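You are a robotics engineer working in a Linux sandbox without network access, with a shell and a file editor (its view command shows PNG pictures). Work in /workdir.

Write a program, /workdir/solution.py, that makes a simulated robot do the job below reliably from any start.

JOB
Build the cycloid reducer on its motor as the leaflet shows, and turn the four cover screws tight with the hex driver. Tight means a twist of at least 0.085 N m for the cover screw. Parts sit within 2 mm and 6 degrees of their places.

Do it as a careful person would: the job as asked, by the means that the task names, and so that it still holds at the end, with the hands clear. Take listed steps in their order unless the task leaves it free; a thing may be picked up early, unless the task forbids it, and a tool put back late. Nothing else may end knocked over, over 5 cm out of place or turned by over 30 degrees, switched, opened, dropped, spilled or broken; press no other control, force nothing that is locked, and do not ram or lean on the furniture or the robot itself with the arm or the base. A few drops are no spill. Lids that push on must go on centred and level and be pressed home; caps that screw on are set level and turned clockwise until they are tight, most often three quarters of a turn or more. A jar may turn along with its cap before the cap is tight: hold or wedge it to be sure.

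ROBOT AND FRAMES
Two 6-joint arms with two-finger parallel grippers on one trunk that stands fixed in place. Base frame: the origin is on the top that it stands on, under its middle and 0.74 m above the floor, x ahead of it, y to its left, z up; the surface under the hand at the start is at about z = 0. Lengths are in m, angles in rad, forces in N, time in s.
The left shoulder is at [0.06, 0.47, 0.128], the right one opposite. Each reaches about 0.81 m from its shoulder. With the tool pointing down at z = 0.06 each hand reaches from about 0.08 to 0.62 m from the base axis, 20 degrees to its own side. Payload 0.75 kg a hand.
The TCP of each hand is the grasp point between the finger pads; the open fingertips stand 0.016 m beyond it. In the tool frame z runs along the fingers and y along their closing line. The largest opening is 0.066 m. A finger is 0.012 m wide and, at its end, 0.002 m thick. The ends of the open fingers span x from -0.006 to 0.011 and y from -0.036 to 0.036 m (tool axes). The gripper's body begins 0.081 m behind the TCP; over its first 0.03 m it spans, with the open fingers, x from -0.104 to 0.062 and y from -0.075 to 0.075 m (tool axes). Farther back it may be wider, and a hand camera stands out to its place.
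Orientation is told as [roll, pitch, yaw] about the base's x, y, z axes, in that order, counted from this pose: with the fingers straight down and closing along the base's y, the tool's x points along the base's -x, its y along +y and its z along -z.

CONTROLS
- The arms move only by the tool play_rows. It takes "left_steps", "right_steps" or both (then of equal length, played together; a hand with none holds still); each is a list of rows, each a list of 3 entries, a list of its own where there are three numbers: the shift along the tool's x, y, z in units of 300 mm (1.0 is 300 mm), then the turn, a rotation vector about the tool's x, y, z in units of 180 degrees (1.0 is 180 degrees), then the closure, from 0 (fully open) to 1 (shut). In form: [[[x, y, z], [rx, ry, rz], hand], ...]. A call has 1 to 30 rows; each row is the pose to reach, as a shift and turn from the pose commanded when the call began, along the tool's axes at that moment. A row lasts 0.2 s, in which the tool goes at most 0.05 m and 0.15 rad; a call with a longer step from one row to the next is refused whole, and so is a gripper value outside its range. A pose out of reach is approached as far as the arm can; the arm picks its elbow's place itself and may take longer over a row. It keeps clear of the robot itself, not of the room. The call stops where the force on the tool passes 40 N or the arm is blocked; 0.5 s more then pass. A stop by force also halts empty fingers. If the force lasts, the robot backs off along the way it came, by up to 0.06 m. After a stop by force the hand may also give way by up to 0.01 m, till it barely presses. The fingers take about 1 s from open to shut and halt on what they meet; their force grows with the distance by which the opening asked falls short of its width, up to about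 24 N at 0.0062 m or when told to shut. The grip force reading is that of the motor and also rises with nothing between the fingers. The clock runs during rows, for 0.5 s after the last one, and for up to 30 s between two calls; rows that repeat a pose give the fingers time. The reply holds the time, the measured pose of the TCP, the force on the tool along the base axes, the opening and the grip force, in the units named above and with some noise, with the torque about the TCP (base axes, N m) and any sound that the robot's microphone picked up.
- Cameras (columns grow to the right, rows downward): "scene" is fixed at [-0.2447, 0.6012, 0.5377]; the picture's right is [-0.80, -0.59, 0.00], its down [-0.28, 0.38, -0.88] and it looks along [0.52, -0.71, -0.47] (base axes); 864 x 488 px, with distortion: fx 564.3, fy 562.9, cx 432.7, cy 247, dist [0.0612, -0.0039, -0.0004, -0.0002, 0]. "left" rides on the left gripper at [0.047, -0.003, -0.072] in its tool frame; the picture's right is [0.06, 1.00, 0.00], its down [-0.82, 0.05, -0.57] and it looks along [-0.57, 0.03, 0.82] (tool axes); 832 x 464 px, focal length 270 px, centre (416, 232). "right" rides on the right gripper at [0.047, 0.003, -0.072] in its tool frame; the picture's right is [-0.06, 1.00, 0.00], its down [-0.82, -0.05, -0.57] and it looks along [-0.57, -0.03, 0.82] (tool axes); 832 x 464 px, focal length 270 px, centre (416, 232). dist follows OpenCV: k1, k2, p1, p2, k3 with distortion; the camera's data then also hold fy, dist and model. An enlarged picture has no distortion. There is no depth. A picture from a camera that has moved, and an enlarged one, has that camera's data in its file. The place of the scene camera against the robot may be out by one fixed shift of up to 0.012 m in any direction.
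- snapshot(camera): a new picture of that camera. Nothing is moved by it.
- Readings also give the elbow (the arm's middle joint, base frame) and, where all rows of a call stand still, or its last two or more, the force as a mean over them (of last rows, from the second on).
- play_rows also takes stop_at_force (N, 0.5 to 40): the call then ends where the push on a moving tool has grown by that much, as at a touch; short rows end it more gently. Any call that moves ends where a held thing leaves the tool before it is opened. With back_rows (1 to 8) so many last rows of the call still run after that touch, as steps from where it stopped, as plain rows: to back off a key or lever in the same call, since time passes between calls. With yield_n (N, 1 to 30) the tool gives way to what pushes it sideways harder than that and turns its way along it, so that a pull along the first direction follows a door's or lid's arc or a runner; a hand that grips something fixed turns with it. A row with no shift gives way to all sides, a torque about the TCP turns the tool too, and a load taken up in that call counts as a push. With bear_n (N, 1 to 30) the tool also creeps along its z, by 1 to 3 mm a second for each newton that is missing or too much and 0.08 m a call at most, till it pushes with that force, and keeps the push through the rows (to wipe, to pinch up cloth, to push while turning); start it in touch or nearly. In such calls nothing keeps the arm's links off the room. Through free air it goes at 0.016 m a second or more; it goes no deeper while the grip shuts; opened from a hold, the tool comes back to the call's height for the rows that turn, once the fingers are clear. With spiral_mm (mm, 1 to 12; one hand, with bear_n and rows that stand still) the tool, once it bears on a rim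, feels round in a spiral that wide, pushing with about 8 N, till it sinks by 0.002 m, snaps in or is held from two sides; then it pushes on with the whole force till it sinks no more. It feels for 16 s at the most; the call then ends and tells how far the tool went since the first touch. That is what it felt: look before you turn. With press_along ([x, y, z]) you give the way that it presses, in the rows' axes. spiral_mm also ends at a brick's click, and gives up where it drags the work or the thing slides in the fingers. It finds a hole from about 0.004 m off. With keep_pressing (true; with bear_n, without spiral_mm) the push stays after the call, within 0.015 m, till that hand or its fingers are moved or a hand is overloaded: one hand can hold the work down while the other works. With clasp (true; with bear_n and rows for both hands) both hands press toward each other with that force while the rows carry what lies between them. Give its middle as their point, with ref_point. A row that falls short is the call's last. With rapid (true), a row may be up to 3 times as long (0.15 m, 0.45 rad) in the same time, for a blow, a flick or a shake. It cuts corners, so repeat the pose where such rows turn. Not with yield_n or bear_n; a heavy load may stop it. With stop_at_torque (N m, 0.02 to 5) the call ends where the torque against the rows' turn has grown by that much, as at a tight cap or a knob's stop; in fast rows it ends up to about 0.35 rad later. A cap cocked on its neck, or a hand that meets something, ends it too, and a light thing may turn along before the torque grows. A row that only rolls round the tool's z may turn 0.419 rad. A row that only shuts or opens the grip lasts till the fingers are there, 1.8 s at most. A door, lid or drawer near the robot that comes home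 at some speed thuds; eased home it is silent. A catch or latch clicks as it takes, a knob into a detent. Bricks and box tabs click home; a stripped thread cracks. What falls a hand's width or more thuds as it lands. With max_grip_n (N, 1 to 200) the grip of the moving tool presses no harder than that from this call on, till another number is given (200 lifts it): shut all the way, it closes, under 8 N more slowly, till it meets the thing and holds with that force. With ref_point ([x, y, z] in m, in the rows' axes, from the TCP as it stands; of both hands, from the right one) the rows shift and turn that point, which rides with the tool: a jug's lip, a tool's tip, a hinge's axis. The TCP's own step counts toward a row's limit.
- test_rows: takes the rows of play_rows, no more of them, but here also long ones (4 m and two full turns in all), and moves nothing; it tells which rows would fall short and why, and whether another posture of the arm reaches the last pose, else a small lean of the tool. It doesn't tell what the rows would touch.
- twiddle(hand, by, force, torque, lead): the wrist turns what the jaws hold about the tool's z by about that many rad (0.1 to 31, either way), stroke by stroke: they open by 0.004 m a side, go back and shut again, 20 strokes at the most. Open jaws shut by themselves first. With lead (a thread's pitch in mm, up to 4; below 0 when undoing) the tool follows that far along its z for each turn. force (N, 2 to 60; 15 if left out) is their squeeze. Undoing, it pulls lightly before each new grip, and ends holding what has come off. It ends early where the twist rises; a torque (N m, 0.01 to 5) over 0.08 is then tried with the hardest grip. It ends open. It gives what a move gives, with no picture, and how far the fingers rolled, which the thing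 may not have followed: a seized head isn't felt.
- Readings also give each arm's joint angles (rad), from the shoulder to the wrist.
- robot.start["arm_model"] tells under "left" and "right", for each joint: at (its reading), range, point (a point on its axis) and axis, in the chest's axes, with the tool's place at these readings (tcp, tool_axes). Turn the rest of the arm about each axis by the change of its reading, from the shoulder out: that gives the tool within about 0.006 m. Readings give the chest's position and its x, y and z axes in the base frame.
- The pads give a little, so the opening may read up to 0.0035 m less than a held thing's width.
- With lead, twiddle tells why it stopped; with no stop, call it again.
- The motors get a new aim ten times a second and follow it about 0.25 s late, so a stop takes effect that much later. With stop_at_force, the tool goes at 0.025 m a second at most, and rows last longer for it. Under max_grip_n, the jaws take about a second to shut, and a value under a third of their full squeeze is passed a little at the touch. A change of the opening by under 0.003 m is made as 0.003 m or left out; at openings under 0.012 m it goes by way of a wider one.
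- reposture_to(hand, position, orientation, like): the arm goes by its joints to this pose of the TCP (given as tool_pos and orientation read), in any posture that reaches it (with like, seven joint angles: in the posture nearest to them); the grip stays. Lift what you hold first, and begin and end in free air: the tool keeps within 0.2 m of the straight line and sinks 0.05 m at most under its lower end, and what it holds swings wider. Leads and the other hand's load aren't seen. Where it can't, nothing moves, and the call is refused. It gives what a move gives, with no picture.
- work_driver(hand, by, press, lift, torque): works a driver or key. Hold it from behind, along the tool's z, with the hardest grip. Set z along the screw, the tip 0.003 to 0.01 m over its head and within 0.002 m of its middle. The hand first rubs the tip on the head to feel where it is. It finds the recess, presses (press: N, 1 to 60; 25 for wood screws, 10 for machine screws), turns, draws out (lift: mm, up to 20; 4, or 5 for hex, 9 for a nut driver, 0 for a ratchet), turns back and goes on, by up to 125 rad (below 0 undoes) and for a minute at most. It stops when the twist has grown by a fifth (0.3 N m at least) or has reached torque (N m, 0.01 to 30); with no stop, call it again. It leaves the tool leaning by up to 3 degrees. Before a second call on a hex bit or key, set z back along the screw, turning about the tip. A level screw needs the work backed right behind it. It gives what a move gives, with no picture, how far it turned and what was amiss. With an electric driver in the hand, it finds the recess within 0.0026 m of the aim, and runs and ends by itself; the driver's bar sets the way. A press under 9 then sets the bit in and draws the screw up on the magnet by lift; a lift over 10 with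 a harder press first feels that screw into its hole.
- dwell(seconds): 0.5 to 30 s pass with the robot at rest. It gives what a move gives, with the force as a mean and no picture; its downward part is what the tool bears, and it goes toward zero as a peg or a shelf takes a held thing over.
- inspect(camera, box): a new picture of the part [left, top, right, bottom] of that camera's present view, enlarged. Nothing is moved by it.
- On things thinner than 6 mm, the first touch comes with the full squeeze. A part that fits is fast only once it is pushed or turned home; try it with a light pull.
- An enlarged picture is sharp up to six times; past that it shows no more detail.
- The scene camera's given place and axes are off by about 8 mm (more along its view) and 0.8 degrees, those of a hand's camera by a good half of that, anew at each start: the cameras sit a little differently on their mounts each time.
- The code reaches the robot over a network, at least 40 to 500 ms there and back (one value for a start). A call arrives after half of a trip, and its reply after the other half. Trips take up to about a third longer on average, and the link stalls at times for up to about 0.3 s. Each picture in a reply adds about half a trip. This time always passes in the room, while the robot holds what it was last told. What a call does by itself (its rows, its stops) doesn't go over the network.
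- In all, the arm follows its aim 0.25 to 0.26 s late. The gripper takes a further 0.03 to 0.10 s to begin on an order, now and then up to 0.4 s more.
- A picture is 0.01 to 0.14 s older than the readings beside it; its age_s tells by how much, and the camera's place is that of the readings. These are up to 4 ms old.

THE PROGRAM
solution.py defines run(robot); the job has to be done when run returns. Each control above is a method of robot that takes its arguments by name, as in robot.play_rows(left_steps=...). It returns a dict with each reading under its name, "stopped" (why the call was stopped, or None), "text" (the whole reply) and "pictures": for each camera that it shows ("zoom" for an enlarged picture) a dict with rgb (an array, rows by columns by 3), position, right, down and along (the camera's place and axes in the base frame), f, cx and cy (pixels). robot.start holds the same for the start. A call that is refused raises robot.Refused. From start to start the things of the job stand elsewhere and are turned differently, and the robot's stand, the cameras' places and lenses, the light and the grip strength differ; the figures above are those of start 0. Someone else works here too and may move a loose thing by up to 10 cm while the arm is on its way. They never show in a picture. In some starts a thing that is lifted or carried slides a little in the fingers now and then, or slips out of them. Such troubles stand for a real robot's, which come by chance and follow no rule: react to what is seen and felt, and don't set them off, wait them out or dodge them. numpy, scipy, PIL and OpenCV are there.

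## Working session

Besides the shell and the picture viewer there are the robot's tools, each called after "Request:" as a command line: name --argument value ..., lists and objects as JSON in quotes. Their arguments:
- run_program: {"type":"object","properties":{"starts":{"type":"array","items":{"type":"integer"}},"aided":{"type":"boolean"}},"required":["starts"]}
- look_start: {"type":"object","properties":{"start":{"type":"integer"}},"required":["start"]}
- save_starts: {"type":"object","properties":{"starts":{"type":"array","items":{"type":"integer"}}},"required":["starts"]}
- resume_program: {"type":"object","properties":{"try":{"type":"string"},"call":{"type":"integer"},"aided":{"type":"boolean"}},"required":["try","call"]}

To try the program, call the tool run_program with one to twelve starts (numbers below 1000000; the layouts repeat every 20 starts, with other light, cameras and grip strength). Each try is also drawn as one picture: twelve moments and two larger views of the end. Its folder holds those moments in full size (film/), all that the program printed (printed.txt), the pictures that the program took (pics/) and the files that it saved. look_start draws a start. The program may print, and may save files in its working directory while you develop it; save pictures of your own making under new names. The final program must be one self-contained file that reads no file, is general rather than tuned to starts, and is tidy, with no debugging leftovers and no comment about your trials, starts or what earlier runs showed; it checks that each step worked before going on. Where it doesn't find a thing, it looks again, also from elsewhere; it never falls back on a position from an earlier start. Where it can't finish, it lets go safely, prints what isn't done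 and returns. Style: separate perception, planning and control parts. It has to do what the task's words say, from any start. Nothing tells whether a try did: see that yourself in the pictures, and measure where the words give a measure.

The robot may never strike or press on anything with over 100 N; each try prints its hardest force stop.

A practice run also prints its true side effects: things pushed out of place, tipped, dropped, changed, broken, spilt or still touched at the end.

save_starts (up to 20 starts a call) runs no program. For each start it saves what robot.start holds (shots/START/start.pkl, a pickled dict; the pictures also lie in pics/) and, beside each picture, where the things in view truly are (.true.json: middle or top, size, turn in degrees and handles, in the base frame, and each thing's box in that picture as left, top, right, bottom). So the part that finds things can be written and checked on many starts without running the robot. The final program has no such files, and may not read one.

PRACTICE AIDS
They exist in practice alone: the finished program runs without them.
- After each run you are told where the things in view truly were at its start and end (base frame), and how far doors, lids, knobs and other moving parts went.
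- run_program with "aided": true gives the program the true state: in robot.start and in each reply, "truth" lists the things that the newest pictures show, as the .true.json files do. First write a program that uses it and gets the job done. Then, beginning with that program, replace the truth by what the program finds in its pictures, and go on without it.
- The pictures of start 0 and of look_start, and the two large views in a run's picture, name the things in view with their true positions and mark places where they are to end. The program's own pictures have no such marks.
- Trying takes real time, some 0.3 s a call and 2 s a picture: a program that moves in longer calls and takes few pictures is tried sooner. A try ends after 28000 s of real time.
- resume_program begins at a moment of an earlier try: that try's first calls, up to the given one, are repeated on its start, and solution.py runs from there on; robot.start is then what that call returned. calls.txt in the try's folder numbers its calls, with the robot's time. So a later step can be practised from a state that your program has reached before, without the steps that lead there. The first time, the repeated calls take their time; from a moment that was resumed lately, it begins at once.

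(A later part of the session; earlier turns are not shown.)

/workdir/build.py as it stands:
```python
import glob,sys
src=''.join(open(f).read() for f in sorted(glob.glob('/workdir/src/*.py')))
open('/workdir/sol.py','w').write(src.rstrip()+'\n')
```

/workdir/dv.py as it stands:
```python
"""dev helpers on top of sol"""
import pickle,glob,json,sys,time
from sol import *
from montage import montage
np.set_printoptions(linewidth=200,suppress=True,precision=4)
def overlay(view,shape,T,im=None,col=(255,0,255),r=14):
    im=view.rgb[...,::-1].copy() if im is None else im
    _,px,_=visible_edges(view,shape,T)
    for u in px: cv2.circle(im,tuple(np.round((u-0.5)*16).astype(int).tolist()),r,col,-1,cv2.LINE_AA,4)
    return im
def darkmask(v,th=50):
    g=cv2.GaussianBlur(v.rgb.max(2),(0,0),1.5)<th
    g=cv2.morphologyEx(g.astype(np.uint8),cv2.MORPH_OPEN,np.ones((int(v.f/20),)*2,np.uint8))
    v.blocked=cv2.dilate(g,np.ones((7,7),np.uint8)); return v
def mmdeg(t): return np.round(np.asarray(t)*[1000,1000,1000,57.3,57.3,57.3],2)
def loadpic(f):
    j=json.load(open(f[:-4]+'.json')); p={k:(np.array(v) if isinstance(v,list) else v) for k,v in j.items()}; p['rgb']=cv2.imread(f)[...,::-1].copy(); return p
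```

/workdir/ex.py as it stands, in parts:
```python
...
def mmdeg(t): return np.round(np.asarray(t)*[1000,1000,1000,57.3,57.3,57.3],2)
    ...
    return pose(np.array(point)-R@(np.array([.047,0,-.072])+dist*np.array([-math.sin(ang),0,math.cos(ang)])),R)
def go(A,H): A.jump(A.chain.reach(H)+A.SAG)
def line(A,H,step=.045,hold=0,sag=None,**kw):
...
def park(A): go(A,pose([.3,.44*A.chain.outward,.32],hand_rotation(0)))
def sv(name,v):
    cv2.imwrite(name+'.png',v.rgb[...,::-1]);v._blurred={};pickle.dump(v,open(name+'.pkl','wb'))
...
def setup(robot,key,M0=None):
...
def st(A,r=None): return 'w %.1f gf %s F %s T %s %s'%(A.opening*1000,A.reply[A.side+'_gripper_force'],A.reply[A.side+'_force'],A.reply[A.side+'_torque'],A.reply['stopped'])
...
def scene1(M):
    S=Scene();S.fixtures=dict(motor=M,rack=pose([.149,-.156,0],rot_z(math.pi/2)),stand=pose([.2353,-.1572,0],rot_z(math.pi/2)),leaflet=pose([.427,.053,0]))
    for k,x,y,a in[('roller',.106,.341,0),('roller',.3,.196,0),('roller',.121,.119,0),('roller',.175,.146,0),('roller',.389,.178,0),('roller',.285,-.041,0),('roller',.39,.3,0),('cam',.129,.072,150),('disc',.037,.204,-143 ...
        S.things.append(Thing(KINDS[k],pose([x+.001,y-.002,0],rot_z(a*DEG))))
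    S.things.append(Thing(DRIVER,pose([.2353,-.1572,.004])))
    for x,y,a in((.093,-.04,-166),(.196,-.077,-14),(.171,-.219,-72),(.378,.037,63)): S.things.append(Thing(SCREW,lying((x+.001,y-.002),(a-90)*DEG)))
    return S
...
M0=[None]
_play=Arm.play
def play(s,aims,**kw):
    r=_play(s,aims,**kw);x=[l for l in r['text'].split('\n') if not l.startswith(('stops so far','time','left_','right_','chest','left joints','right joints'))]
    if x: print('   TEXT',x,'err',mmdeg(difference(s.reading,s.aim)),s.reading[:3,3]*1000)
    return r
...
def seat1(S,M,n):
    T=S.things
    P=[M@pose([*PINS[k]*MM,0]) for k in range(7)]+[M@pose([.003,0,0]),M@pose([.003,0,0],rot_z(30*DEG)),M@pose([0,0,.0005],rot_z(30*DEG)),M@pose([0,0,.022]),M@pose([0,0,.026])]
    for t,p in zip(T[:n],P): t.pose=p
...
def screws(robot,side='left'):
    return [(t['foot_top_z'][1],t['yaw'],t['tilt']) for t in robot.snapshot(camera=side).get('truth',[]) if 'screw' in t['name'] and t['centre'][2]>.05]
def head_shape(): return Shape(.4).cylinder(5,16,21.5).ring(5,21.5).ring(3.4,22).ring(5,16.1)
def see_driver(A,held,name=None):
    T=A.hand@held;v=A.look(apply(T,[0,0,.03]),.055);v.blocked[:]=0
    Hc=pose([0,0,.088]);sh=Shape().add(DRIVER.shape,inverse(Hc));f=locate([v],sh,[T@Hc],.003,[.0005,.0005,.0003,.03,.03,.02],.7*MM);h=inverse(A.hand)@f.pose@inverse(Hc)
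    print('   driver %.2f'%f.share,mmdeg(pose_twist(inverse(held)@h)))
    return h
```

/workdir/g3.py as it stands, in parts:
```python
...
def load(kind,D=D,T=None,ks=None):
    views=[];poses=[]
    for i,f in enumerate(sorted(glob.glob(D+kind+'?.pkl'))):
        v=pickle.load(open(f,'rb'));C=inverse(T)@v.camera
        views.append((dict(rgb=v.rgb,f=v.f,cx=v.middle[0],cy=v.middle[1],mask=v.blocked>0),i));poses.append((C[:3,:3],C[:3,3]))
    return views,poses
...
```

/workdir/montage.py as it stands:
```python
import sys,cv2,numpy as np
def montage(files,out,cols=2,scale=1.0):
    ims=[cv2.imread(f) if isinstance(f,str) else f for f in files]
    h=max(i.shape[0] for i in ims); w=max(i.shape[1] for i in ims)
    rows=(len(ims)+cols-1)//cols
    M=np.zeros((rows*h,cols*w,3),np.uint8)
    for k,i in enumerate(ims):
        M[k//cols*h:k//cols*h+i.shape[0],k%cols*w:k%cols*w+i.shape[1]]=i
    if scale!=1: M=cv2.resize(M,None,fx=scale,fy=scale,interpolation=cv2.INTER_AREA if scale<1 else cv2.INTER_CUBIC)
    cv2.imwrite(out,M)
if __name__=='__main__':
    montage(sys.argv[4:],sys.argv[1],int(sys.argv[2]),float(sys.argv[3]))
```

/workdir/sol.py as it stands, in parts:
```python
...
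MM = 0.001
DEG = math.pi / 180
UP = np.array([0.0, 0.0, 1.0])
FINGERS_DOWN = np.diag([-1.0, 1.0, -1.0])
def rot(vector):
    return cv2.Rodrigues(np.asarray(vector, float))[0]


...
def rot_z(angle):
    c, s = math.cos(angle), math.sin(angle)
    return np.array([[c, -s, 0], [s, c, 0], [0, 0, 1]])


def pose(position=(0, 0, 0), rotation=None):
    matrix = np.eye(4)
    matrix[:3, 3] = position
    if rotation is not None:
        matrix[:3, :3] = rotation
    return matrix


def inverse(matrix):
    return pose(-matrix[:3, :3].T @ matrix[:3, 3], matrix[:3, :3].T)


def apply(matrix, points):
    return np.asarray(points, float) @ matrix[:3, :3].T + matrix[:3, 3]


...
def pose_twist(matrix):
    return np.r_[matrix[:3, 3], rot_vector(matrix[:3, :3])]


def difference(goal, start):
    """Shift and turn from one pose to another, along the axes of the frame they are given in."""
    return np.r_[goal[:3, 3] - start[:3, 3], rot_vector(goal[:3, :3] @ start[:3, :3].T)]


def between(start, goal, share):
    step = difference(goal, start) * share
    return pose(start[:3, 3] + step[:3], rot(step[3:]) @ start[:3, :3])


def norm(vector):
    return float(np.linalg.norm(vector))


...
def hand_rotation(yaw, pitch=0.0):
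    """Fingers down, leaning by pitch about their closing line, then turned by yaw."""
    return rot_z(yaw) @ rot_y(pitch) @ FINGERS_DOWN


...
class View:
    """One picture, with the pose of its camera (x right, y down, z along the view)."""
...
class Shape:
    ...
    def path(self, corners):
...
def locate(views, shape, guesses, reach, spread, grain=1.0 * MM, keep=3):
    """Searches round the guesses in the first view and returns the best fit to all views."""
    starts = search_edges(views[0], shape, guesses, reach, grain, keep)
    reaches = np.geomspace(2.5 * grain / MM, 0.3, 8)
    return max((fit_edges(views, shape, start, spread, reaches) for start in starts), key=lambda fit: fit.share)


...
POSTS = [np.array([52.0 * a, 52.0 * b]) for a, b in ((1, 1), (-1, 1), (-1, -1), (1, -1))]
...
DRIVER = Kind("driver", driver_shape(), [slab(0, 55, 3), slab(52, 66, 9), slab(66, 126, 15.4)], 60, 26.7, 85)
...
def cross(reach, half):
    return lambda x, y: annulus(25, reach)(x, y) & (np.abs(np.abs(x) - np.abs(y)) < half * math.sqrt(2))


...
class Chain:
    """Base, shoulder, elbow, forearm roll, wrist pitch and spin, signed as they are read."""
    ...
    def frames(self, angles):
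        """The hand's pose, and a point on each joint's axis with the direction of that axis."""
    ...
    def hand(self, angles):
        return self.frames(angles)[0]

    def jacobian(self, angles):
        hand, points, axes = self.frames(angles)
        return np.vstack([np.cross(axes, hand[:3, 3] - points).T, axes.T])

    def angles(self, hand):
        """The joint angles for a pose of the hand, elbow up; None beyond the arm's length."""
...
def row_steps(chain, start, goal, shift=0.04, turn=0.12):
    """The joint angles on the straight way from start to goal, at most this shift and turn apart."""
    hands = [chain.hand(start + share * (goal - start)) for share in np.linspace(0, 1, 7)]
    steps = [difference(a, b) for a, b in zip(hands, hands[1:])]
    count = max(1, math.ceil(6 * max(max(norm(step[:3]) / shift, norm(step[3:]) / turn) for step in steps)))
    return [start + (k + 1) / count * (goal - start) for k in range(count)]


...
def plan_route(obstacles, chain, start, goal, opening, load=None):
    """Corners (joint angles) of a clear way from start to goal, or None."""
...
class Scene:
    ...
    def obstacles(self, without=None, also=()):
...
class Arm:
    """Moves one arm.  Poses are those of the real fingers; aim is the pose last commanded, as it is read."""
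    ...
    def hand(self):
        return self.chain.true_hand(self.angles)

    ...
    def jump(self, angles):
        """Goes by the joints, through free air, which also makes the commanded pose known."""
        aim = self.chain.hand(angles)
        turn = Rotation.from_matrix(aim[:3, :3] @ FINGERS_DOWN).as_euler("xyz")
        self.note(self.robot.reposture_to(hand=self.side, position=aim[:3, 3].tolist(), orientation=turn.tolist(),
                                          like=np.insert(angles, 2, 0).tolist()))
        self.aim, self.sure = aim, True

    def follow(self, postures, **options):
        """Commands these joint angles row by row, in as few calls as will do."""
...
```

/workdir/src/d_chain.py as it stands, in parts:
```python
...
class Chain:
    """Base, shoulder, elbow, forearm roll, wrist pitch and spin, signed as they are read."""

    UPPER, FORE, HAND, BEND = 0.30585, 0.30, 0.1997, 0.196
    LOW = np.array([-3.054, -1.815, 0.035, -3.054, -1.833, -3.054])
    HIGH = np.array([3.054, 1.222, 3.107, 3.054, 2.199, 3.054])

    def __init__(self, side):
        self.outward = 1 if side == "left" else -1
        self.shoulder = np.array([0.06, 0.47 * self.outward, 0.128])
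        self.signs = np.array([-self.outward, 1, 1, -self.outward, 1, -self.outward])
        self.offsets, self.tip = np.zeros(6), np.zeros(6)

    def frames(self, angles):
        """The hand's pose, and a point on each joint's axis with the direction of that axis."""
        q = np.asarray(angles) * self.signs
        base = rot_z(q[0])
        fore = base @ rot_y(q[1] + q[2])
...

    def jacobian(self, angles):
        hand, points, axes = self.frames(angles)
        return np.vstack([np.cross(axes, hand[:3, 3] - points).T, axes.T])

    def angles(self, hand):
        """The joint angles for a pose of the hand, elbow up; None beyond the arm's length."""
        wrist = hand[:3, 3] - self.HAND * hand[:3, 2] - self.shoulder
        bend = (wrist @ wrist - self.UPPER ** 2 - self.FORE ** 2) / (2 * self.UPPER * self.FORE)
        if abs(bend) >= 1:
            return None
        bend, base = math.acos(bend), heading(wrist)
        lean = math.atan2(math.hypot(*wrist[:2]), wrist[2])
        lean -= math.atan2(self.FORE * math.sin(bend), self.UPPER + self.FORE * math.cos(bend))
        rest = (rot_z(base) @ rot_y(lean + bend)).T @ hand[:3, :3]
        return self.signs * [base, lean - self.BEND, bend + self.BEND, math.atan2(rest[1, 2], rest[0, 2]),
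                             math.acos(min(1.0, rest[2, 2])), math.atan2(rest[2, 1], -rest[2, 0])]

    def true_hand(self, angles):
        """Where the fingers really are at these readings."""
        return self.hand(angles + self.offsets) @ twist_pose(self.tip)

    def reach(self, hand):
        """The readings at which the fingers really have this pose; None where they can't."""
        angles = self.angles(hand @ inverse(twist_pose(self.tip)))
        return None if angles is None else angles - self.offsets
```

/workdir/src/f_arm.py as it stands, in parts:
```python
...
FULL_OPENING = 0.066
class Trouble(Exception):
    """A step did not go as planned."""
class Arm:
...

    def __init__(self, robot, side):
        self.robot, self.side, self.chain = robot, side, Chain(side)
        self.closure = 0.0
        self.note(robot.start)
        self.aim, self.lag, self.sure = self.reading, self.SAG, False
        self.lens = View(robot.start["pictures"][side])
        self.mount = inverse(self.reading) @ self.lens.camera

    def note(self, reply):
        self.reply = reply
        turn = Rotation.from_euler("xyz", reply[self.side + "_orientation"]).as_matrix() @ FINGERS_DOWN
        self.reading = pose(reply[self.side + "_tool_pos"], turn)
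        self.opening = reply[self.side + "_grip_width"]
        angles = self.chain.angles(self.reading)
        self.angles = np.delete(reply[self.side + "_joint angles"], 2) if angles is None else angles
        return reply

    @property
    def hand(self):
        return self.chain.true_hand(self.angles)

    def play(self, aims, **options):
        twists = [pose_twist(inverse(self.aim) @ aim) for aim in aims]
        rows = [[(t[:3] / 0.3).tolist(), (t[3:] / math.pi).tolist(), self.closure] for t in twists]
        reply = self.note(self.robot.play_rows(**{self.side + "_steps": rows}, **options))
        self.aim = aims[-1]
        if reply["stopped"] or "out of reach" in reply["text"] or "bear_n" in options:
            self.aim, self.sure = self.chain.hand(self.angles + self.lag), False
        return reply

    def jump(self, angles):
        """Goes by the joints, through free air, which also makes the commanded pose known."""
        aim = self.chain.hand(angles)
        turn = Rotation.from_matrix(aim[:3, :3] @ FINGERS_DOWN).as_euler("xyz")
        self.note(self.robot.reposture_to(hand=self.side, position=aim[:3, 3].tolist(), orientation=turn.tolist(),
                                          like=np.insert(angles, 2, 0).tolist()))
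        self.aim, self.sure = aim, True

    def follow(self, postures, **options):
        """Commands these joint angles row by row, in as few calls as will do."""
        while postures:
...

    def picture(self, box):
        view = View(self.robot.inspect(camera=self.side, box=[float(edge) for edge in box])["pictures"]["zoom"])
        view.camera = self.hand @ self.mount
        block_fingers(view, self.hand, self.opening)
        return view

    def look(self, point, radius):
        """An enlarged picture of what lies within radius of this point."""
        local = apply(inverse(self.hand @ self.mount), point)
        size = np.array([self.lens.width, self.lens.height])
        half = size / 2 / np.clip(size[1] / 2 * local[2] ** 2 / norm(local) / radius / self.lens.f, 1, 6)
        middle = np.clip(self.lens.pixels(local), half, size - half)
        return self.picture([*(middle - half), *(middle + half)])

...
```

```bash
cd /workdir && cat > l2.py <<'E'
from dv import *
np.set_printoptions(precision=1)
logs={n:pickle.load(open('runs/032_start%d/lag.pkl'%n,'rb')) for n in(1,21,16)}
for n in(1,21):
  L=[x for x in logs[n] if x[0]=='right'];k=0
  for i,x in enumerate(L):
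    if x[1]=='step' and L[i-1][1]!='step' and k<3:
        k+=1;s=np.sign(L[i+11][3]-x[3]);q0=L[i-1][4]
        print(n,'q',q0,'s',s,'cmd step',np.abs(L[i+1][3]-x[3])*1000)
        for j in range(6): print('  j%d'%j,np.array([(L[i+m][4][j]-q0[j])*s[j] for m in range(12)])*1000,' lag',np.array([(L[i+m][3][j]-L[i+m][4][j]) for m in(-1,9,10,11)])*1000)
for side in('left','right'):
    Y={n:np.array([x[3]-x[4] for x in logs[n] if x[0]==side and x[1]=='in']) for n in logs}
    print(side,'1-21',np.std(Y[1]-Y[21],0)*1000,'1-16',np.std(Y[1]-Y[16],0)*1000)
    m={n:(Y[n][::2]+Y[n][1::2])/2 for n in Y};h={n:np.abs(Y[n][::2]-Y[n][1::2])/2 for n in Y}
    print('  mid sd',np.std(m[1],0)*1000,'corr',[round(np.corrcoef(m[1][:,j],m[21][:,j])[0,1],2) for j in range(6)],[round(np.corrcoef(m[1][:,j],m[16][:,j])[0,1],2) for j in range(6)]);print('  half',h[1].mean(0)*1000,h[1].std(0)*1000,[round(np.corrcoef(h[1][:,j],h[21][:,j])[0,1],2) for j in range(6)])
E
python3 l2.py | cut -c1-170
```

```text
1 q [ 1.8  0.1  1.6 -0.5  1.7  2. ] s [ 1. -1.  1. -1.  1.  1.] cmd step [2.1 4.2 3.3 4.2 4.2 4.2]
  j0 [-0.1 -0.4  0.1  4.   4.1  7.3  8.7 12.3 12.5 17.6 19.6 21.3]  lag [-3.   0.2  0.3  0.7]
  j1 [-0.3 -0.9  0.6  0.1  0.4  4.9  6.8 11.6 14.8 21.3 21.5 28.1]  lag [ -1.7 -22.1 -26.1 -23.7]
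  j2 [-0.4 -1.4  0.5  0.   2.2  4.9  6.5 13.3 14.  20.6 20.9 24.1]  lag [-15.4  -2.6   0.4   0.5]
  j3 [ 0.  -0.6 -0.8  8.2  8.7 16.1 19.2 27.7 27.4 33.7 36.7 41.5]  lag [ 1.  -6.9 -8.1 -7.5]
  j4 [ 0.   4.2  4.2 10.9 15.  17.7 28.1 29.1 32.5 35.4 40.8 46.2]  lag [-0.7  5.6  4.4  3.2]
  j5 [-0.1  5.2  6.  16.7 17.7 19.8 21.8 30.8 31.3 34.2 42.3 50.3]  lag [-1.6  5.9  1.9 -1.9]
1 q [ 1.4  0.2  1.4 -0.1  1.1  0.2] s [ 1. -1.  1.  1.  1.  1.] cmd step [2.1 4.2 3.3 4.2 4.2 4.2]
  j0 [-0.9 -0.7  1.8  5.6  8.9 11.2 11.6 14.7 20.8 21.1 21.9 26.8]  lag [-1.2 -1.5 -0.2 -3. ]
  j1 [-0.6 -0.5 -0.4  0.1 -0.3  3.2  7.7 12.2 12.  17.9 21.1 25.9]  lag [ -5.2 -29.  -29.9 -29.2]
  j2 [-1.2  0.7  6.3 11.1 11.  15.5 17.5 23.4 22.7 25.1 27.3 30.7]  lag [-10.3  -2.1  -0.9  -1.1]
  j3 [ 0.5  4.1  5.   7.7  8.4 13.4 26.3 25.3 23.6 33.7 38.  36.6]  lag [-6.9  1.1  0.9  6.5]
  j4 [ 0.5  0.  -2.6 -1.4  6.1 11.2 15.7 16.6 29.3 28.9 38.3 38.6]  lag [-11.6   1.1  -4.1  -0.2]
  j5 [-2.8 -0.6  4.4  8.7 20.3 20.3 21.2 24.6 41.  41.2 40.5 47.2]  lag [-2.2 -1.7  3.2  0.6]
1 q [ 1.2 -0.6  2.1  0.2  1.3 -0.5] s [-1.  1.  1.  1. -1. -1.] cmd step [2.1 4.2 3.3 4.2 4.2 4.2]
  j0 [-0.9 -1.1 -6.7 -5.4 -1.4 -0.9  5.2  7.2  8.8 11.6 11.4 17.3]  lag [ 6.9 -2.4 -4.6 -0.9]
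  j1 [ 0.5  0.5 -0.6 -1.   4.3  7.7 14.  16.7 20.4 26.7 26.6 33.4]  lag [-13.2   1.7   6.    3.3]
  j2 [-1.3 -1.1  0.8  2.9  2.8  7.5  8.1 13.3 18.4 22.7 26.4 29.7]  lag [-14.7  -4.   -4.4  -4.4]
  j3 [-1.3 -1.6 -0.4  0.5  7.3  8.3 18.6 24.8 25.5 30.4 30.  39.2]  lag [-5.7  5.5 10.1  5. ]
  j4 [-0.2  5.9 12.9 16.4 15.9 25.9 24.8 31.8 38.1 42.7 46.7 49.4]  lag [-3.5 -2.5 -2.7 -4.1]
  j5 [-1.3 -1.5 -3.3 -3.4  2.3  2.8 19.4 23.  25.5 29.9 28.5 37.2]  lag [ 9.2 -2.6 -8.1 -3.6]
21 q [ 1.8  0.1  1.6 -0.5  1.7  2. ] s [ 1. -1.  1. -1.  1.  1.] cmd step [2.1 4.2 3.3 4.2 4.2 4.2]
  j0 [-0.3 -0.4  1.7  3.4  5.7  6.1 10.5 15.1 18.9 19.1 19.7 22. ]  lag [-1.5  0.2  1.8  1.5]
  j1 [-0.2  1.1  0.1 -0.8  0.7  1.7 10.4 13.  16.  23.  25.  32.5]  lag [ -1.9 -20.6 -22.8 -19.4]
  j2 [-0.6  0.6  0.7 -0.3  1.7  5.2 15.  19.6 22.8 27.  28.3 33.3]  lag [-13.5  -7.1  -5.1  -6.8]
  j3 [ 0.1 -0.4  6.   7.9  9.3 13.2 20.7 23.7 29.5 29.5 35.5 43. ]  lag [  1.4 -10.8  -9.   -5.7]
  j4 [ 0.2 -1.3  3.1 13.6 15.1 18.1 17.6 23.  27.1 34.6 39.3 40.6]  lag [-1.6  5.5  4.9  7.8]
  j5 [-0.5  3.6  6.6 10.  10.4 19.5 23.1 34.6 38.3 37.7 43.  44.4]  lag [-2.7  1.3  0.1  2.9]
21 q [ 1.4  0.2  1.4 -0.1  1.1  0.2] s [ 1. -1.  1.  1.  1.  1.] cmd step [2.1 4.2 3.3 4.2 4.2 4.2]
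  j0 [-0.5  1.2  3.8  5.5  8.2  8.9 12.8 14.  13.8 17.9 18.  20.1]  lag [-0.3  2.7  4.7  4.7]
  j1 [-1.4 -1.3 -1.5 -2.8 -1.9 -2.3  1.1  2.3 11.7 14.2 16.1 26. ]  lag [ -1.8 -29.3 -31.6 -25.8]
  j2 [-0.3  0.6 -0.3 -2.1  2.3  7.3 11.2 12.5 22.2 24.4 24.5 30.6]  lag [-12.4  -3.5  -0.2  -3. ]
  j3 [ 0.8  1.4  2.8 11.9 11.4 14.9 16.9 20.7 30.1 31.5 36.  40.8]  lag [-7.5  2.6  2.3  1.7]
  j4 [-1.3 -2.2  5.2 11.  11.7 12.7 20.6 27.8 29.2 29.  42.  42.3]  lag [-8.6  4.  -4.8 -1. ]
  j5 [-1.6  0.6 15.4 15.5 18.5 19.9 31.7 33.2 33.6 38.4 38.9 42.9]  lag [2.6 5.8 9.6 9.6]
21 q [ 1.2 -0.6  2.1  0.2  1.3 -0.5] s [-1.  1.  1.  1. -1. -1.] cmd step [2.1 4.2 3.3 4.2 4.2 4.2]
  j0 [-1.1 -2.1 -3.7 -2.9  4.7  4.3  6.6  7.2  5.9  9.9 11.2 12.9]  lag [ 7.5 -3.5 -4.3 -4.7]
  j1 [ 1.3  0.5  0.2  0.6  7.2 11.3 11.6 17.3 20.9 28.7 33.1 36. ]  lag [-11.7   1.3   1.    2.3]
  j2 [-2.8 -1.5 -0.5  7.1  7.7  9.5 14.7 20.9 21.7 21.8 25.6 27.4]  lag [-11.8  -0.3  -0.8   0.7]
  j3 [-1.7 -0.6  0.1  1.8 13.1 15.2 19.3 25.8 23.7 30.2 35.  37.4]  lag [-6.2  5.3  4.6  6.4]
  j4 [ 2.8 10.7 13.4 22.8 24.  28.8 32.2 40.8 44.2 44.  47.5 50.9]  lag [-7.  -4.6 -5.4 -6.1]
  j5 [-1.7 -0.3 -3.3 -0.5 15.9 17.4 20.  22.2 21.2 26.6 29.2 31.6]  lag [ 9.1 -6.  -7.6 -9.3]
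left 1-21 [2.6 3.7 4.8 2.9 4.  4.5] 1-16 [2.2 2.8 4.1 3.4 3.9 4.4]
  mid sd [1.6 3.7 2.5 3.3 2.3 2.7] corr [np.float64(0.49), np.float64(0.9), np.float64(0.71), np.float64(0.82), np.float64(0.54), np.float64(0.35)] [np.float64(0.63), np.
  half [2.4 9.9 7.1 4.1 4.8 2.9] [1.3 3.2 2.2 1.8 2.  1.7] [np.float64(0.24), np.float64(0.43), np.float64(0.1), np.float64(0.17), np.float64(0.2), np.float64(0.34)]
right 1-21 [2.6 3.2 3.8 4.2 3.6 5.3] 1-16 [2.4 2.6 3.5 3.6 3.6 4.4]
  mid sd [1.7 4.4 2.  3.6 2.4 3. ] corr [np.float64(0.45), np.float64(0.87), np.float64(0.5), np.float64(0.81), np.float64(0.59), np.float64(0.44)] [np.float64(0.21), np.
  half [ 2.4 10.6  6.6  3.9  3.4  3.4] [0.9 2.4 1.9 2.2 1.8 2. ] [np.float64(0.18), np.float64(0.79), np.float64(0.15), np.float64(0.1), np.float64(0.25), np.float64(0.15
```

```bash
cd /workdir && cat > solution.py <<'E'
import sys
sys.path.insert(0,'/workdir')
from ex import *
def run(robot):
    L,R=Arm(robot,'left'),Arm(robot,'right');park(L);park(R);rng=np.random.default_rng(5);A=R;out={}
    amp=np.array([25,50,40,50,50,50])*1e-3
    for pi,H in enumerate((pose([.25,.1,.25],hand_rotation(1.4,-.6)),pose([.3,-.15,.25],hand_rotation(.5,0)))):
        q=A.chain.angles(H);A.jump(q);s=np.array([1,1,-1,1,1,1])
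        soft=(.8,.6,.4,.25,.12,.04,0);firm=(.66,.33,0,0,0)
        def test(name,f):
            E=[]
            for k in range(10):
                qq=f(k);E.append(np.r_[difference(A.reading,A.chain.hand(qq)),A.angles-qq])
            E=np.array(E);out[pi,name]=E;print(pi,name,'sd',mmdeg(E[:,:6].std(0)),'j',(E[:,6:].std(0)*1000).round(1),'mean',(E[:,6:].mean(0)*1000).round(1))
        def one(prof,qq=q,a=1): A.follow([qq-s*amp*a*x for x in(.5,1,1,1)+prof]);return qq
        def two(prof,qq=q,a=1): A.follow([qq-s*amp*a*x for x in(.5,1,1)]);A.follow([qq-s*amp*a*x for x in prof]);return qq
        one(soft)
        test('one soft',lambda k:one(soft))
        test('one firm',lambda k:one(firm))
        test('one soft amp',lambda k:one(soft,q,rng.uniform(.9,1.3)))
        test('two soft',lambda k:two(soft))
        test('two soft amp',lambda k:two(soft,q,rng.uniform(.9,1.3)))
        test('one soft vary',lambda k:one(soft,q+rng.normal(0,.003,6)))
        test('one firm vary',lambda k:one(firm,q+rng.normal(0,.003,6)))
        def jmp(k):
            qq=q+rng.normal(0,.003,6);A.jump(qq);return one(soft,qq)
        test('jump one soft',jmp)
    pickle.dump(out,open('out.pkl','wb'))
E
```

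```text
(no output)
```

Request:
run_program --starts '[1]'

```text
start 1: the program ran to its end; ended at 469 s after 226 calls; force stops 0; side effects: none; picture: runs/033_start1/film.png
truly, at the start (base frame, m): ring roller middle [0.106, 0.341, 0.008], turned -65.0 degrees; ring roller middle [0.3, 0.196, 0.008], turned 143.0 degrees; ring roller middle [0.121, 0.119, 0.008], turned 72.0 degrees; ring roller middle [0.175, 0.146, 0.008], turned -127.0 degrees; ring roller middle [0.389, 0.178, 0.008], turned 81.0 degrees; ring roller middle [0.285, -0.041, 0.008], turned -165.0 degrees; ring roller middle [0.39, 0.3, 0.008], turned 36.0 degrees; eccentric cam middle [0.129, 0.072, 0.009], turned 150.0 degrees; cycloid disc middle [0.037, 0.204, 0.009], turned -173.0 degrees; output flange middle [0.221, 0.356, 0.025], turned 56.0 degrees; output bearing middle [0.353, -0.18, 0.006], turned 85.0 degrees; reducer cover middle [0.37, -0.313, 0.01], turned -113.0 degrees; cover screw middle [0.093, -0.04, 0.004], turned -166.0 degrees; cover screw middle [0.196, -0.077, 0.004], turned -14.0 degrees; cover screw middle [0.171, -0.219, 0.004], turned -72.0 degrees; cover screw middle [0.378, 0.037, 0.004], turned 63.0 degrees
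truly, at the end (base frame, m): ring roller middle [0.106, 0.341, 0.008], turned -65.0 degrees; ring roller middle [0.3, 0.196, 0.008], turned 143.0 degrees; ring roller middle [0.121, 0.119, 0.008], turned 72.0 degrees; ring roller middle [0.175, 0.146, 0.008], turned -127.0 degrees; ring roller middle [0.389, 0.178, 0.008], turned 81.0 degrees; ring roller middle [0.285, -0.041, 0.008], turned -165.0 degrees; ring roller middle [0.39, 0.3, 0.008], turned 36.0 degrees; eccentric cam middle [0.129, 0.072, 0.009], turned 150.0 degrees; cycloid disc middle [0.037, 0.204, 0.009], turned -173.0 degrees; output flange middle [0.221, 0.356, 0.025], turned 56.0 degrees; output bearing middle [0.353, -0.18, 0.006], turned 85.0 degrees; reducer cover middle [0.37, -0.313, 0.01], turned -113.0 degrees; cover screw middle [0.093, -0.04, 0.004], turned -166.0 degrees; cover screw middle [0.196, -0.077, 0.004], turned -14.0 degrees; cover screw middle [0.171, -0.219, 0.004], turned -72.0 degrees; cover screw middle [0.378, 0.037, 0.004], turned 63.0 degrees
0 one soft sd [0.36 0.4  0.52 0.07 0.09 0.06] j [0.9 1.6 3.  1.5 2.7 1.9] mean [-0.8  4.2 18.2 -7.2 -4.2 -0.4]
0 one firm sd [0.78 0.61 0.37 0.15 0.14 0.08] j [1.7 3.7 6.3 3.  5.1 2.8] mean [-0.8  5.9 16.4 -4.1 -1.8 -3.7]
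0 one soft amp sd [0.55 0.4  0.68 0.06 0.11 0.08] j [0.9 2.6 6.  2.  3.7 2.2] mean [-1.8  6.3 15.5 -5.1 -1.3 -1.9]
0 two soft sd [0.56 0.31 0.44 0.09 0.15 0.09] j [0.9 1.8 4.4 2.8 3.9 2. ] mean [-1.4  6.1 16.9 -5.5 -3.3 -0.1]
0 two soft amp sd [0.67 0.44 0.42 0.09 0.1  0.07] j [1.1 2.5 4.9 2.1 3.6 1.3] mean [-1.6  7.6 13.4 -6.7 -0.9 -0.8]
0 one soft vary sd [0.37 0.48 0.5  0.09 0.1  0.12] j [1.  2.  3.8 2.3 2.6 2.9] mean [-1.9  7.  15.5 -4.9 -3.7 -2. ]
0 one firm vary sd [0.6  0.58 0.56 0.13 0.15 0.12] j [1.2 3.1 6.6 2.7 5.4 2.6] mean [-0.6  7.  16.1 -4.2 -2.3 -2.5]
0 jump one soft sd [0.53 0.55 0.49 0.11 0.1  0.08] j [1.2 1.9 3.  2.1 2.8 2.1] mean [-1.7  7.  13.6 -5.4 -0.4 -1.6]
1 one soft sd [0.35 0.53 0.35 0.13 0.09 0.16] j [1.3 2.9 3.9 1.9 2.9 2.5] mean [-2.7  3.5 15.8 -3.  -4.5 -4.8]
1 one firm sd [0.76 0.53 0.23 0.07 0.13 0.06] j [2.9 2.4 3.1 2.1 2.1 2.4] mean [-2.1  4.7 13.5 -2.1 -2.1 -3.5]
1 one soft amp sd [0.4  0.54 0.3  0.08 0.08 0.16] j [1.3 2.2 2.6 1.2 2.1 3.1] mean [-1.4  3.1 16.1 -4.6 -3.9 -2.7]
1 two soft sd [0.34 0.4  0.3  0.03 0.08 0.15] j [1.2 1.3 1.6 1.2 0.7 3.4] mean [-1.1  2.2 18.5 -5.  -6.8 -2.6]
1 two soft amp sd [0.48 0.3  0.25 0.1  0.03 0.17] j [1.4 1.1 1.5 0.9 1.7 3.4] mean [-2.2  2.3 19.6 -2.7 -5.3 -3.1]
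1 one soft vary sd [0.38 0.44 0.49 0.06 0.1  0.18] j [0.8 2.2 2.9 1.3 2.7 3. ] mean [-0.9  2.3 17.6 -3.3 -5.1 -2.9]
1 one firm vary sd [0.72 0.49 0.44 0.08 0.11 0.07] j [1.6 3.4 5.2 1.5 3.5 1.6] mean [-1.3  2.9 18.7 -2.  -5.9 -3.4]
1 jump one soft sd [0.29 0.44 0.42 0.07 0.1  0.14] j [0.8 2.4 3.7 1.3 2.7 2.5] mean [-2.   2.7 16.  -3.9 -5.  -4.1]
```

```bash
cd /workdir
cat > l3.py <<'E'
from dv import *
from scipy.optimize import least_squares
np.set_printoptions(precision=2)
def feat(ch,q):
    H,P,Ax=ch.frames(q);out=[]
    for p,first in((P[2],2),(P[3],3),(H[:3,3],6)):
        t=np.cross(Ax,p-P)[:,2];t[first:]=0;out.append(t)
    return np.array(out).T
D=[]
for n in(1,21,16):
    log=pickle.load(open('runs/032_start%d/lag.pkl'%n,'rb'))
    for side in('left','right'):
        ch=Chain(side);L=[x for x in log if x[0]==side]
        for i,x in enumerate(L):
            if x[1]=='in' and x[6]: D.append((n,side,feat(ch,x[4]),np.sign(x[3]-L[i-1][3]),x[3]-x[4],ch.jacobian(x[4]),x[4]))
F,S,Y,J,Q=(np.array([d[k] for d in D]) for k in(2,3,4,5,6));grp=np.array([(d[0],d[1]=='left') for d in D])
def model(p):
    load=F@np.r_[p[0],p[1],1];G=load*np.r_[0,p[2:6],0]*1e-3
    return G+S*(p[6:12]*1e-3+np.abs(G)*np.r_[0,p[12:16],0]),G
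W=np.array([1,1,1,.26,.26,.26])*2000
def res(p,m=slice(None)): return (np.einsum('nij,nj->ni',J,Y-model(p)[0])*W)[m].ravel()
p0=np.r_[1,1,10,10,40,20,2.4,3,7,3.7,3.7,2.5,.6,0,0,0];r=least_squares(res,p0,loss='soft_l1');p=r.x;print(p)
E=np.einsum('nij,nj->ni',J,Y-model(p)[0]);print('all',mmdeg(E.std(0)))
for g in np.unique(grp,axis=0):
    m=(grp==g).all(1);pp=least_squares(lambda x:np.r_[res(x,m),(x-p)/(.3*np.abs(p)+.1)],p,loss='soft_l1').x
    print(g,mmdeg(E[m].std(0)),mmdeg(E[m].mean(0))[:3],'own',mmdeg(np.einsum('nij,nj->ni',J,Y-model(pp)[0])[m].std(0))[:3],'\n    ',pp,'const',(Y-model(pp)[0])[m].mean(0)*1000)
R=Y-model(p)[0]
for j in range(6): print(j,'corr with q',[round(np.corrcoef(R[:,j],Q[:,k])[0,1],2) for k in range(6)],'s*G1',round(np.corrcoef(R[:,j]*S[:,j],model(p)[1][:,1])[0,1],2))
E
python3 l3.py | sed 's/np.float64//g' | cut -c1-200
```

```text
[ 1.82  1.89 10.94 10.47 40.65 14.92  2.44  3.3   6.7   3.11  3.36  2.7   0.56  0.07  0.2   0.19]
all [0.68 0.55 0.81 0.16 0.13 0.14]
[1 0] [0.53 0.44 0.6  0.14 0.13 0.14] [ 0.22 -0.13 -0.27] own [0.51 0.44 0.59] 
     [ 1.77  1.83 11.3  10.33 36.19 16.16  2.17  3.68  6.11  3.34  3.24  2.8   0.57  0.14  0.17  0.23] const [-0.57 -0.87  1.77 -0.18 -2.14 -0.69]
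[1 1] [0.67 0.54 0.62 0.16 0.12 0.15] [-0.41 -0.36  0.12] own [0.68 0.57 0.54] 
     [ 2.08  2.26  9.47  9.92 42.58 16.89  2.37  3.03  7.46  3.27  3.92  2.23  0.54  0.01  0.24  0.2 ] const [ 1.61  0.16 -0.42 -0.41  0.17  1.59]
[16  0] [0.42 0.37 0.58 0.14 0.13 0.14] [ 0.15 -0.06 -0.3 ] own [0.39 0.32 0.51] 
     [ 1.96  1.77 11.04 10.6  42.6  14.27  2.92  3.05  6.77  3.17  3.25  3.08  0.56  0.15  0.02  0.2 ] const [-0.78 -0.55  1.11  0.47 -1.38 -1.26]
[16  1] [0.6  0.6  0.76 0.16 0.13 0.13] [-0.47 -0.35  0.04] own [0.58 0.55 0.62] 
     [ 1.78  1.79 11.05 11.32 42.28 16.59  2.74  3.67  6.03  2.92  3.27  2.79  0.56  0.02  0.15  0.1 ] const [ 1.42  0.32 -0.55  0.47  0.43  0.91]
[21  0] [0.62 0.58 0.84 0.16 0.13 0.15] [ 0.08 -0.15 -0.32] own [0.59 0.56 0.74] 
     [ 1.92  2.14 10.25  9.1  39.13 14.45  2.11  2.45  6.23  2.95  2.77  2.63  0.68  0.11  0.35  0.17] const [-0.26 -0.71  1.66 -0.12 -1.83 -0.83]
[21  1] [0.78 0.65 1.14 0.19 0.14 0.15] [-0.34 -0.24  0.2 ] own [0.77 0.66 1.03] 
     [ 1.4   1.88 11.38 10.84 39.9  13.67  2.27  3.54  7.48  3.08  4.05  2.57  0.48  0.02  0.18  0.25] const [ 1.29  0.26 -0.67 -0.25  0.43  1.26]
0 corr with q [(-0.06), (0.04), (-0.03), (0.01), (0.11), (0.01)] s*G1 0.03
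1 corr with q [(0.05), (0.12), (-0.11), (-0.11), (0.02), (0.02)] s*G1 -0.03
2 corr with q [(-0.0), (-0.17), (0.17), (0.07), (-0.12), (-0.07)] s*G1 0.1
3 corr with q [(-0.1), (-0.05), (0.03), (0.07), (0.02), (-0.02)] s*G1 0.02
4 corr with q [(-0.02), (0.09), (-0.1), (-0.05), (0.12), (0.03)] s*G1 0.02
5 corr with q [(0.0), (0.04), (-0.03), (-0.05), (0.04), (-0.0)] s*G1 0.05
```

```bash
cd /workdir && python3 - <<'E'
s=open('src/d_chain.py').read()
s=s.replace('''    HIGH = np.array([3.054, 1.222, 3.107, 3.054, 2.199, 3.054])
''','''    HIGH = np.array([3.054, 1.222, 3.107, 3.054, 2.199, 3.054])
    GIVE = np.array([0, 10.9, 10.5, 40.6, 14.9, 0]) * 1e-3
    FRICTION = np.array([2.4, 3.3, 6.7, 3.1, 3.4, 2.7]) * 1e-3
    LOAD_FRICTION = np.array([0, 0.56, 0.07, 0.2, 0.2, 0])
''')
a=s.index('    def jacobian');b=s.index('    def angles')
s=s[:a]+'''    def command(self, angles, senses=0.0):
        """The pose to command so that the soft joints come to these angles, moving in these senses (-1 to 1)."""
        hand, points, axes = self.frames(angles)
        levers = hand[:3, 3] - points + 1.89 * (points[3] - points)
        levers[:2] += 1.82 * (points[2] - points[:2])
        sag = self.GIVE * np.cross(axes, levers)[:, 2]
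        return self.hand(angles + sag + senses * (self.FRICTION + self.LOAD_FRICTION * np.abs(sag)))

'''+s[b:]
open('src/d_chain.py','w').write(s)
s=open('src/f_arm.py').read()
a=s.index('    ROW = ');b=s.index('    def picture')
s=s[:a]+'''    def __init__(self, robot, side):
        self.robot, self.side, self.chain = robot, side, Chain(side)
        self.note(robot.start)
        self.closure, self.trim = 0.0, np.zeros(6)
        self.lose_aim()
        self.lens = View(robot.start["pictures"][side])
        self.mount = inverse(self.reading) @ self.lens.camera

    def note(self, reply):
        self.reply = reply
        turn = Rotation.from_euler("xyz", reply[self.side + "_orientation"]).as_matrix() @ FINGERS_DOWN
        self.reading = pose(reply[self.side + "_tool_pos"], turn)
        self.opening = reply[self.side + "_grip_width"]
        angles = self.chain.angles(self.reading)
        self.angles = np.delete(reply[self.side + "_joint angles"], 2) if angles is None else angles
        return reply

    def lose_aim(self):
        self.aim, self.sought, self.sure = self.chain.command(self.angles), self.angles, False

    @property
    def hand(self):
        return self.chain.true_hand(self.angles)

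    def play(self, aims, **options):
        """Commands these poses, in rows short enough; False where the robot stopped on the way."""
        rows = []
        for last, aim in zip([self.aim] + aims, aims):
            step = difference(aim, last)
            count = math.ceil(max(norm(step[:3]) / 0.048, norm(step[3:]) / 0.145, 1))
            rows += [between(last, aim, (k + 1) / count) for k in range(count)]
        while rows:
            twists = []
            while rows and len(twists) < 30 and (not twists or norm(twists[-1][3:]) < 2.6):
                last = rows.pop(0)
                twists.append(pose_twist(inverse(self.aim) @ last))
            steps = [[(twist[:3] / 0.3).tolist(), (twist[3:] / math.pi).tolist(), self.closure] for twist in twists]
            reply = self.note(self.robot.play_rows(**{self.side + "_steps": steps}, **options))
            self.aim = last
            if reply["stopped"] or "out of reach" in reply["text"]:
                self.lose_aim()
                return False
        return True

    def move(self, postures, **options):
        """Goes through these joint angles row by row, making up for the joints' sag and friction."""
        aims = [self.chain.command(angles, np.clip((angles - earlier) / 0.002, -1, 1))
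                for angles, earlier in zip(postures, [self.sought] * 3 + postures)]
        self.sought = postures[-1]
        return self.play([pose(aim[:3, 3] + self.trim[:3], rot(self.trim[3:]) @ aim[:3, :3]) for aim in aims], **options)

    def jump(self, angles):
        """Goes by the joints, through free air, which also makes the commanded pose known."""
        aim = self.chain.command(angles)
        turn = Rotation.from_matrix(aim[:3, :3] @ FINGERS_DOWN).as_euler("xyz")
        self.note(self.robot.reposture_to(hand=self.side, position=aim[:3, 3].tolist(), orientation=turn.tolist(),
                                          like=np.insert(angles, 2, 0).tolist()))
        self.aim, self.sought, self.sure = aim, angles, True

    def travel(self, obstacles, goal, load=None):
        """Goes to these joint angles round the obstacles."""
        if not self.sure:
            self.jump(self.angles)
        corners = plan_route(obstacles, self.chain, self.angles, goal, self.opening, load)
        if corners is None:
            raise Trouble("no clear way for the %s arm" % self.side)
        postures = [self.angles]
        for corner in corners:
            postures += row_steps(self.chain, postures[-1], corner) + [corner]
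        self.trim = np.zeros(6)
        return self.move(postures)

    def glide(self, hand, step=0.03, turn=0.1, **options):
        """Goes straight to a pose, by at most this shift and turn a row."""
        start = self.chain.true_hand(self.sought)
        way = difference(hand, start)
        count = math.ceil(max(norm(way[:3]) / step, norm(way[3:]) / turn, 1) - 1e-6)
        return self.move([self.chain.reach(between(start, hand, (k + 1) / count)) for k in range(count)], **options)

    def settle(self, hand, tolerance=0.5 * MM, point=(0, 0, 0), tries=6):
        """Corrects the pose in free air till this point of the hand is within tolerance of its place."""
        for attempt in range(tries):
            self.sought = self.angles
            self.glide(hand, 0.01)
            miss = apply(hand, point) - apply(self.hand, point)
            print('    settle',np.round(miss*1000,2))
            if norm(miss * (1, 1, 0.4)) < tolerance:
                break
            self.trim += 0.3 * difference(hand, self.hand)
        self.sought = self.angles

    def grip(self, opening, **options):
        self.closure = float(np.clip(1 - opening / FULL_OPENING, 0, 1))
        self.play([self.aim], **options)

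'''+s[b:]
open('src/f_arm.py','w').write(s)
s=open('ex.py').read()
s=s.replace("A.jump(A.chain.reach(H)+A.SAG)","A.jump(A.chain.reach(H))")
s=s.replace("r=_play(s,aims,**kw);x=[l for l in r['text']","r=_play(s,aims,**kw);x=[l for l in s.reply['text']")
open('ex.py','w').write(s)
E
python3 build.py
cat > solution.py <<'E'
import sys
sys.path.insert(0,'/workdir')
from ex import *
from dv import overlay
def run(robot):
    L,R,M=setup(robot,1,(.27,.07));S=scene1(M);M0[0]=M;T=S.things;seat1(S,M,12)
    park(L);A=R;A.closure=1;held,_=pickle.load(open('/workdir/v/heldd.pkl','rb'));t=T[12];O=S.obstacles(t)
    held=see_driver(A,held)
    P=M@pose([*POSTS[2]*MM,.023]);top=P[:3,3]+.022*UP
    H=lambda y,z:pose(top+z*UP,rot_z(y))@inverse(held)
    y0=105*DEG;y1=y0-60*DEG
    A.travel(O,A.chain.reach(H(y0,.025)),apply(held,DRIVER.points));held=see_driver(A,held)
    A.glide(H(y0,.012),.004);v=A.look(top,.012);v.blocked[:]=0
    f=locate([v],head_shape(),[P],.003,[.002,.002,.0003,.02,.02,.001],.3*MM);print('head %.2f'%f.share,mmdeg(difference(f.pose,P)));cv2.imwrite('h.png',overlay(v,head_shape(),f.pose,overlay(v,DRIVER.shape,A.hand@held)))
    top=apply(f.pose,[0,0,.022]);err=lambda y:mmdeg(difference(A.hand@held,pose(top,rot_z(y))))
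    for k in range(4):
        A.settle(H(y0,.004),point=held[:3,3]);print('over',err(y0))
        A.glide(H(y0,-.006),.002);print('down',err(y0),st(A));sv('dn%d'%k,A.look(top,.012));print(screws(robot,'right'))
        n=round((y0-y1)/DEG/20)
        for j in range(n):
            y=y0-(j+1)*20*DEG;A.move([A.chain.reach(H(y+i*4*DEG,-.006)) for i in range(4,-1,-1)]);print(' turn',err(y),st(A),screws(robot,'right'))
        sv('tn%d'%k,A.look(top,.012))
        A.glide(H(y,.008),.004);print('up',err(y));held=see_driver(A,held)
        A.move([A.chain.reach(H(yy,.008)) for yy in np.linspace(y,y0,4*n+1)[1:]]);print('back',err(y0))
E
```

```text
(no output)
```

Request:
resume_program --try "030_start1" --call 461 --aided true

```text
start 1: the program ran to its end; ended at 599 s after 81 calls; force stops 0; side effects: cy driver is still touched; picture: runs/034_start1/film.png
truly, at the start (base frame, m): ring roller middle [0.106, 0.341, 0.008], turned -65.0 degrees; ring roller middle [0.3, 0.196, 0.008], turned 143.0 degrees; ring roller middle [0.121, 0.119, 0.008], turned 72.0 degrees; ring roller middle [0.175, 0.146, 0.008], turned -127.0 degrees; ring roller middle [0.389, 0.178, 0.008], turned 81.0 degrees; ring roller middle [0.285, -0.041, 0.008], turned -165.0 degrees; ring roller middle [0.39, 0.3, 0.008], turned 36.0 degrees; eccentric cam middle [0.129, 0.072, 0.009], turned 150.0 degrees; cycloid disc middle [0.037, 0.204, 0.009], turned -173.0 degrees; output flange middle [0.221, 0.356, 0.025], turned 56.0 degrees; output bearing middle [0.353, -0.18, 0.006], turned 85.0 degrees; reducer cover middle [0.37, -0.313, 0.01], turned -113.0 degrees; cover screw middle [0.093, -0.04, 0.004], turned -166.0 degrees; cover screw middle [0.196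, -0.077, 0.004], turned -14.0 degrees; cover screw middle [0.171, -0.219, 0.004], turned -72.0 degrees; cover screw middle [0.378, 0.037, 0.004], turned 63.0 degrees
truly, at the end (base frame, m): ring roller middle [0.27, 0.026, 0.068], turned -15.0 degrees; ring roller middle [0.289, 0.109, 0.068], turned -112.0 degrees; ring roller middle [0.227, 0.079, 0.068], turned -166.0 degrees; cycloid disc middle [0.27, 0.067, 0.069], turned -151.0 degrees; output flange middle [0.27, 0.07, 0.086], turned 28.0 degrees; output bearing middle [0.27, 0.07, 0.088], turned 112.0 degrees; reducer cover middle [0.269, 0.069, 0.096], turned -90.0 degrees; cover screw middle [0.093, -0.04, 0.004], turned -166.0 degrees; cover screw middle [0.196, -0.077, 0.004], turned -14.0 degrees; cover screw middle [0.171, -0.219, 0.004], turned -72.0 degrees; cover screw middle [0.218, 0.122, 0.094], turned -161.0 degrees; stubby hex driver middle [0.217, 0.122, 0.175], turned 16.0 degrees; leaflet middle [0.519, 0.064, 0.133], turned -91.0 degrees
0.06 -0.59  1.84]
    settle [ 0.48  0.48 -2.56]
    settle [-0.22  0.53  1.73]
    settle [ 0.28 -0.22 -2.85]
    settle [ 0.23 -0.06  2.24]
    settle [-0.52  1.2   1.92]
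over [ 0.52 -1.2   2.08 -0.23 -0.08 -0.16]
down [ 0.06 -0.01 -0.05  0.49  0.13 -0.19] w 25.8 gf 33.3 F [3.5, 4.9, 5.5] T [-0.44, -0.04, 0.02] None
[(0.105, -68.0, 0)]
 turn [ 0.42  0.92 -0.26  0.72  0.18  0.12] w 25.8 gf 32.9 F [4.5, 13.1, 5.7] T [-0.46, 0.22, 0.04] None [(0.105, -68.0, 0)]
 turn [ 0.56  1.18 -2.59  0.66 -0.27  0.03] w 25.8 gf 32.7 F [-2.4, -13.5, -3.0] T [0.25, -0.03, 0.03] None [(0.105, -81.0, 0)]
 turn [ 1.1   1.09 -2.64  0.56 -0.06 -0.15] w 25.8 gf 33.2 F [-1.2, -13.2, -4.5] T [0.29, 0.0, 0.1] None [(0.105, -101.0, 0)]
up [-0.52 -0.35  7.25  0.12  0.15 -0.25]
   driver 0.82 [-1.41 -0.27 -0.07 -0.21  1.01 -0.1 ]
back [-0.07 -0.61  9.5   0.09  0.13 -0.09]
    settle [ 0.09 -0.53 -0.5 ]
    settle [ 0.25 -0.77 -0.31]
    settle [-0.15  0.29  0.19]
over [ 0.15 -0.29  3.81  0.    0.01 -0.07]
down [-0.62  1.89 -0.11  0.77  0.28 -0.23] w 25.8 gf 33.2 F [4.8, 9.8, 10.5] T [-0.55, 0.0, 0.1] None
[(0.105, -102.0, 0)]
 turn [ 0.18  1.38 -0.54  0.57 -0.27  0.31] w 25.8 gf 33.7 F [5.1, 12.8, 4.8] T [-0.43, 0.18, 0.05] None [(0.105, -112.0, 0)]
 turn [ 0.7   1.16 -0.3   0.65 -0.08  0.1 ] w 25.8 gf 33.5 F [-2.7, -14.5, -0.5] T [0.07, 0.07, 0.04] None [(0.105, -118.0, 0)]
 turn [ 1.19  1.06 -0.43  0.52 -0.53  0.26] w 25.8 gf 33.5 F [-2.1, -13.9, -1.0] T [0.1, 0.06, 0.1] None [(0.105, -128.0, 0)]
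up [-0.88  0.22 11.72  0.16  0.   -0.  ]
   driver 0.82 [-1.92 -0.17  0.12 -0.13  1.42 -0.21]
back [ 0.79 -0.06  8.43 -0.11  0.05 -0.24]
    settle [ 0.31 -0.89 -1.41]
    settle [-0.9   0.46  0.97]
    settle [-1.04  0.53  0.86]
    settle [-0.66 -0.32 -1.62]
    settle [-0.57 -0.43 -1.83]
    settle [0.52 1.05 1.58]
over [-0.52 -1.05  2.42 -0.26  0.2  -0.07]
down [-0.19  0.67 -0.68  0.52  0.41 -0.61] w 25.8 gf 32.9 F [6.2, 9.8, 8.7] T [-0.51, 0.01, 0.1] None
[(0.105, -128.0, 0)]
 turn [ 0.26  0.81 -0.51  0.9  -0.03  0.14] w 25.8 gf 33.3 F [5.2, 13.1, 4.0] T [-0.33, 0.18, 0.07] None [(0.105, -130.0, 0)]
 turn [ 0.58  0.84 -2.59  0.49 -0.05  0.09] w 25.8 gf 32.8 F [-2.2, -11.9, -2.2] T [0.3, -0.02, 0.05] None [(0.105, -140.0, 0)]
 turn [ 1.04  0.66 -2.9   0.53  0.07 -0.11] w 25.8 gf 32.4 F [-1.0, -12.7, -2.3] T [0.35, 0.06, 0.05] None [(0.105, -161.0, 0)]
up [-1.63 -0.36  8.67  0.05  0.33  0.06]
   driver 0.82 [-0.86 -0.05  0.04 -0.03  0.58  0.03]
back [-0.74 -1.19  8.34 -0.09 -0.12  0.23]
```

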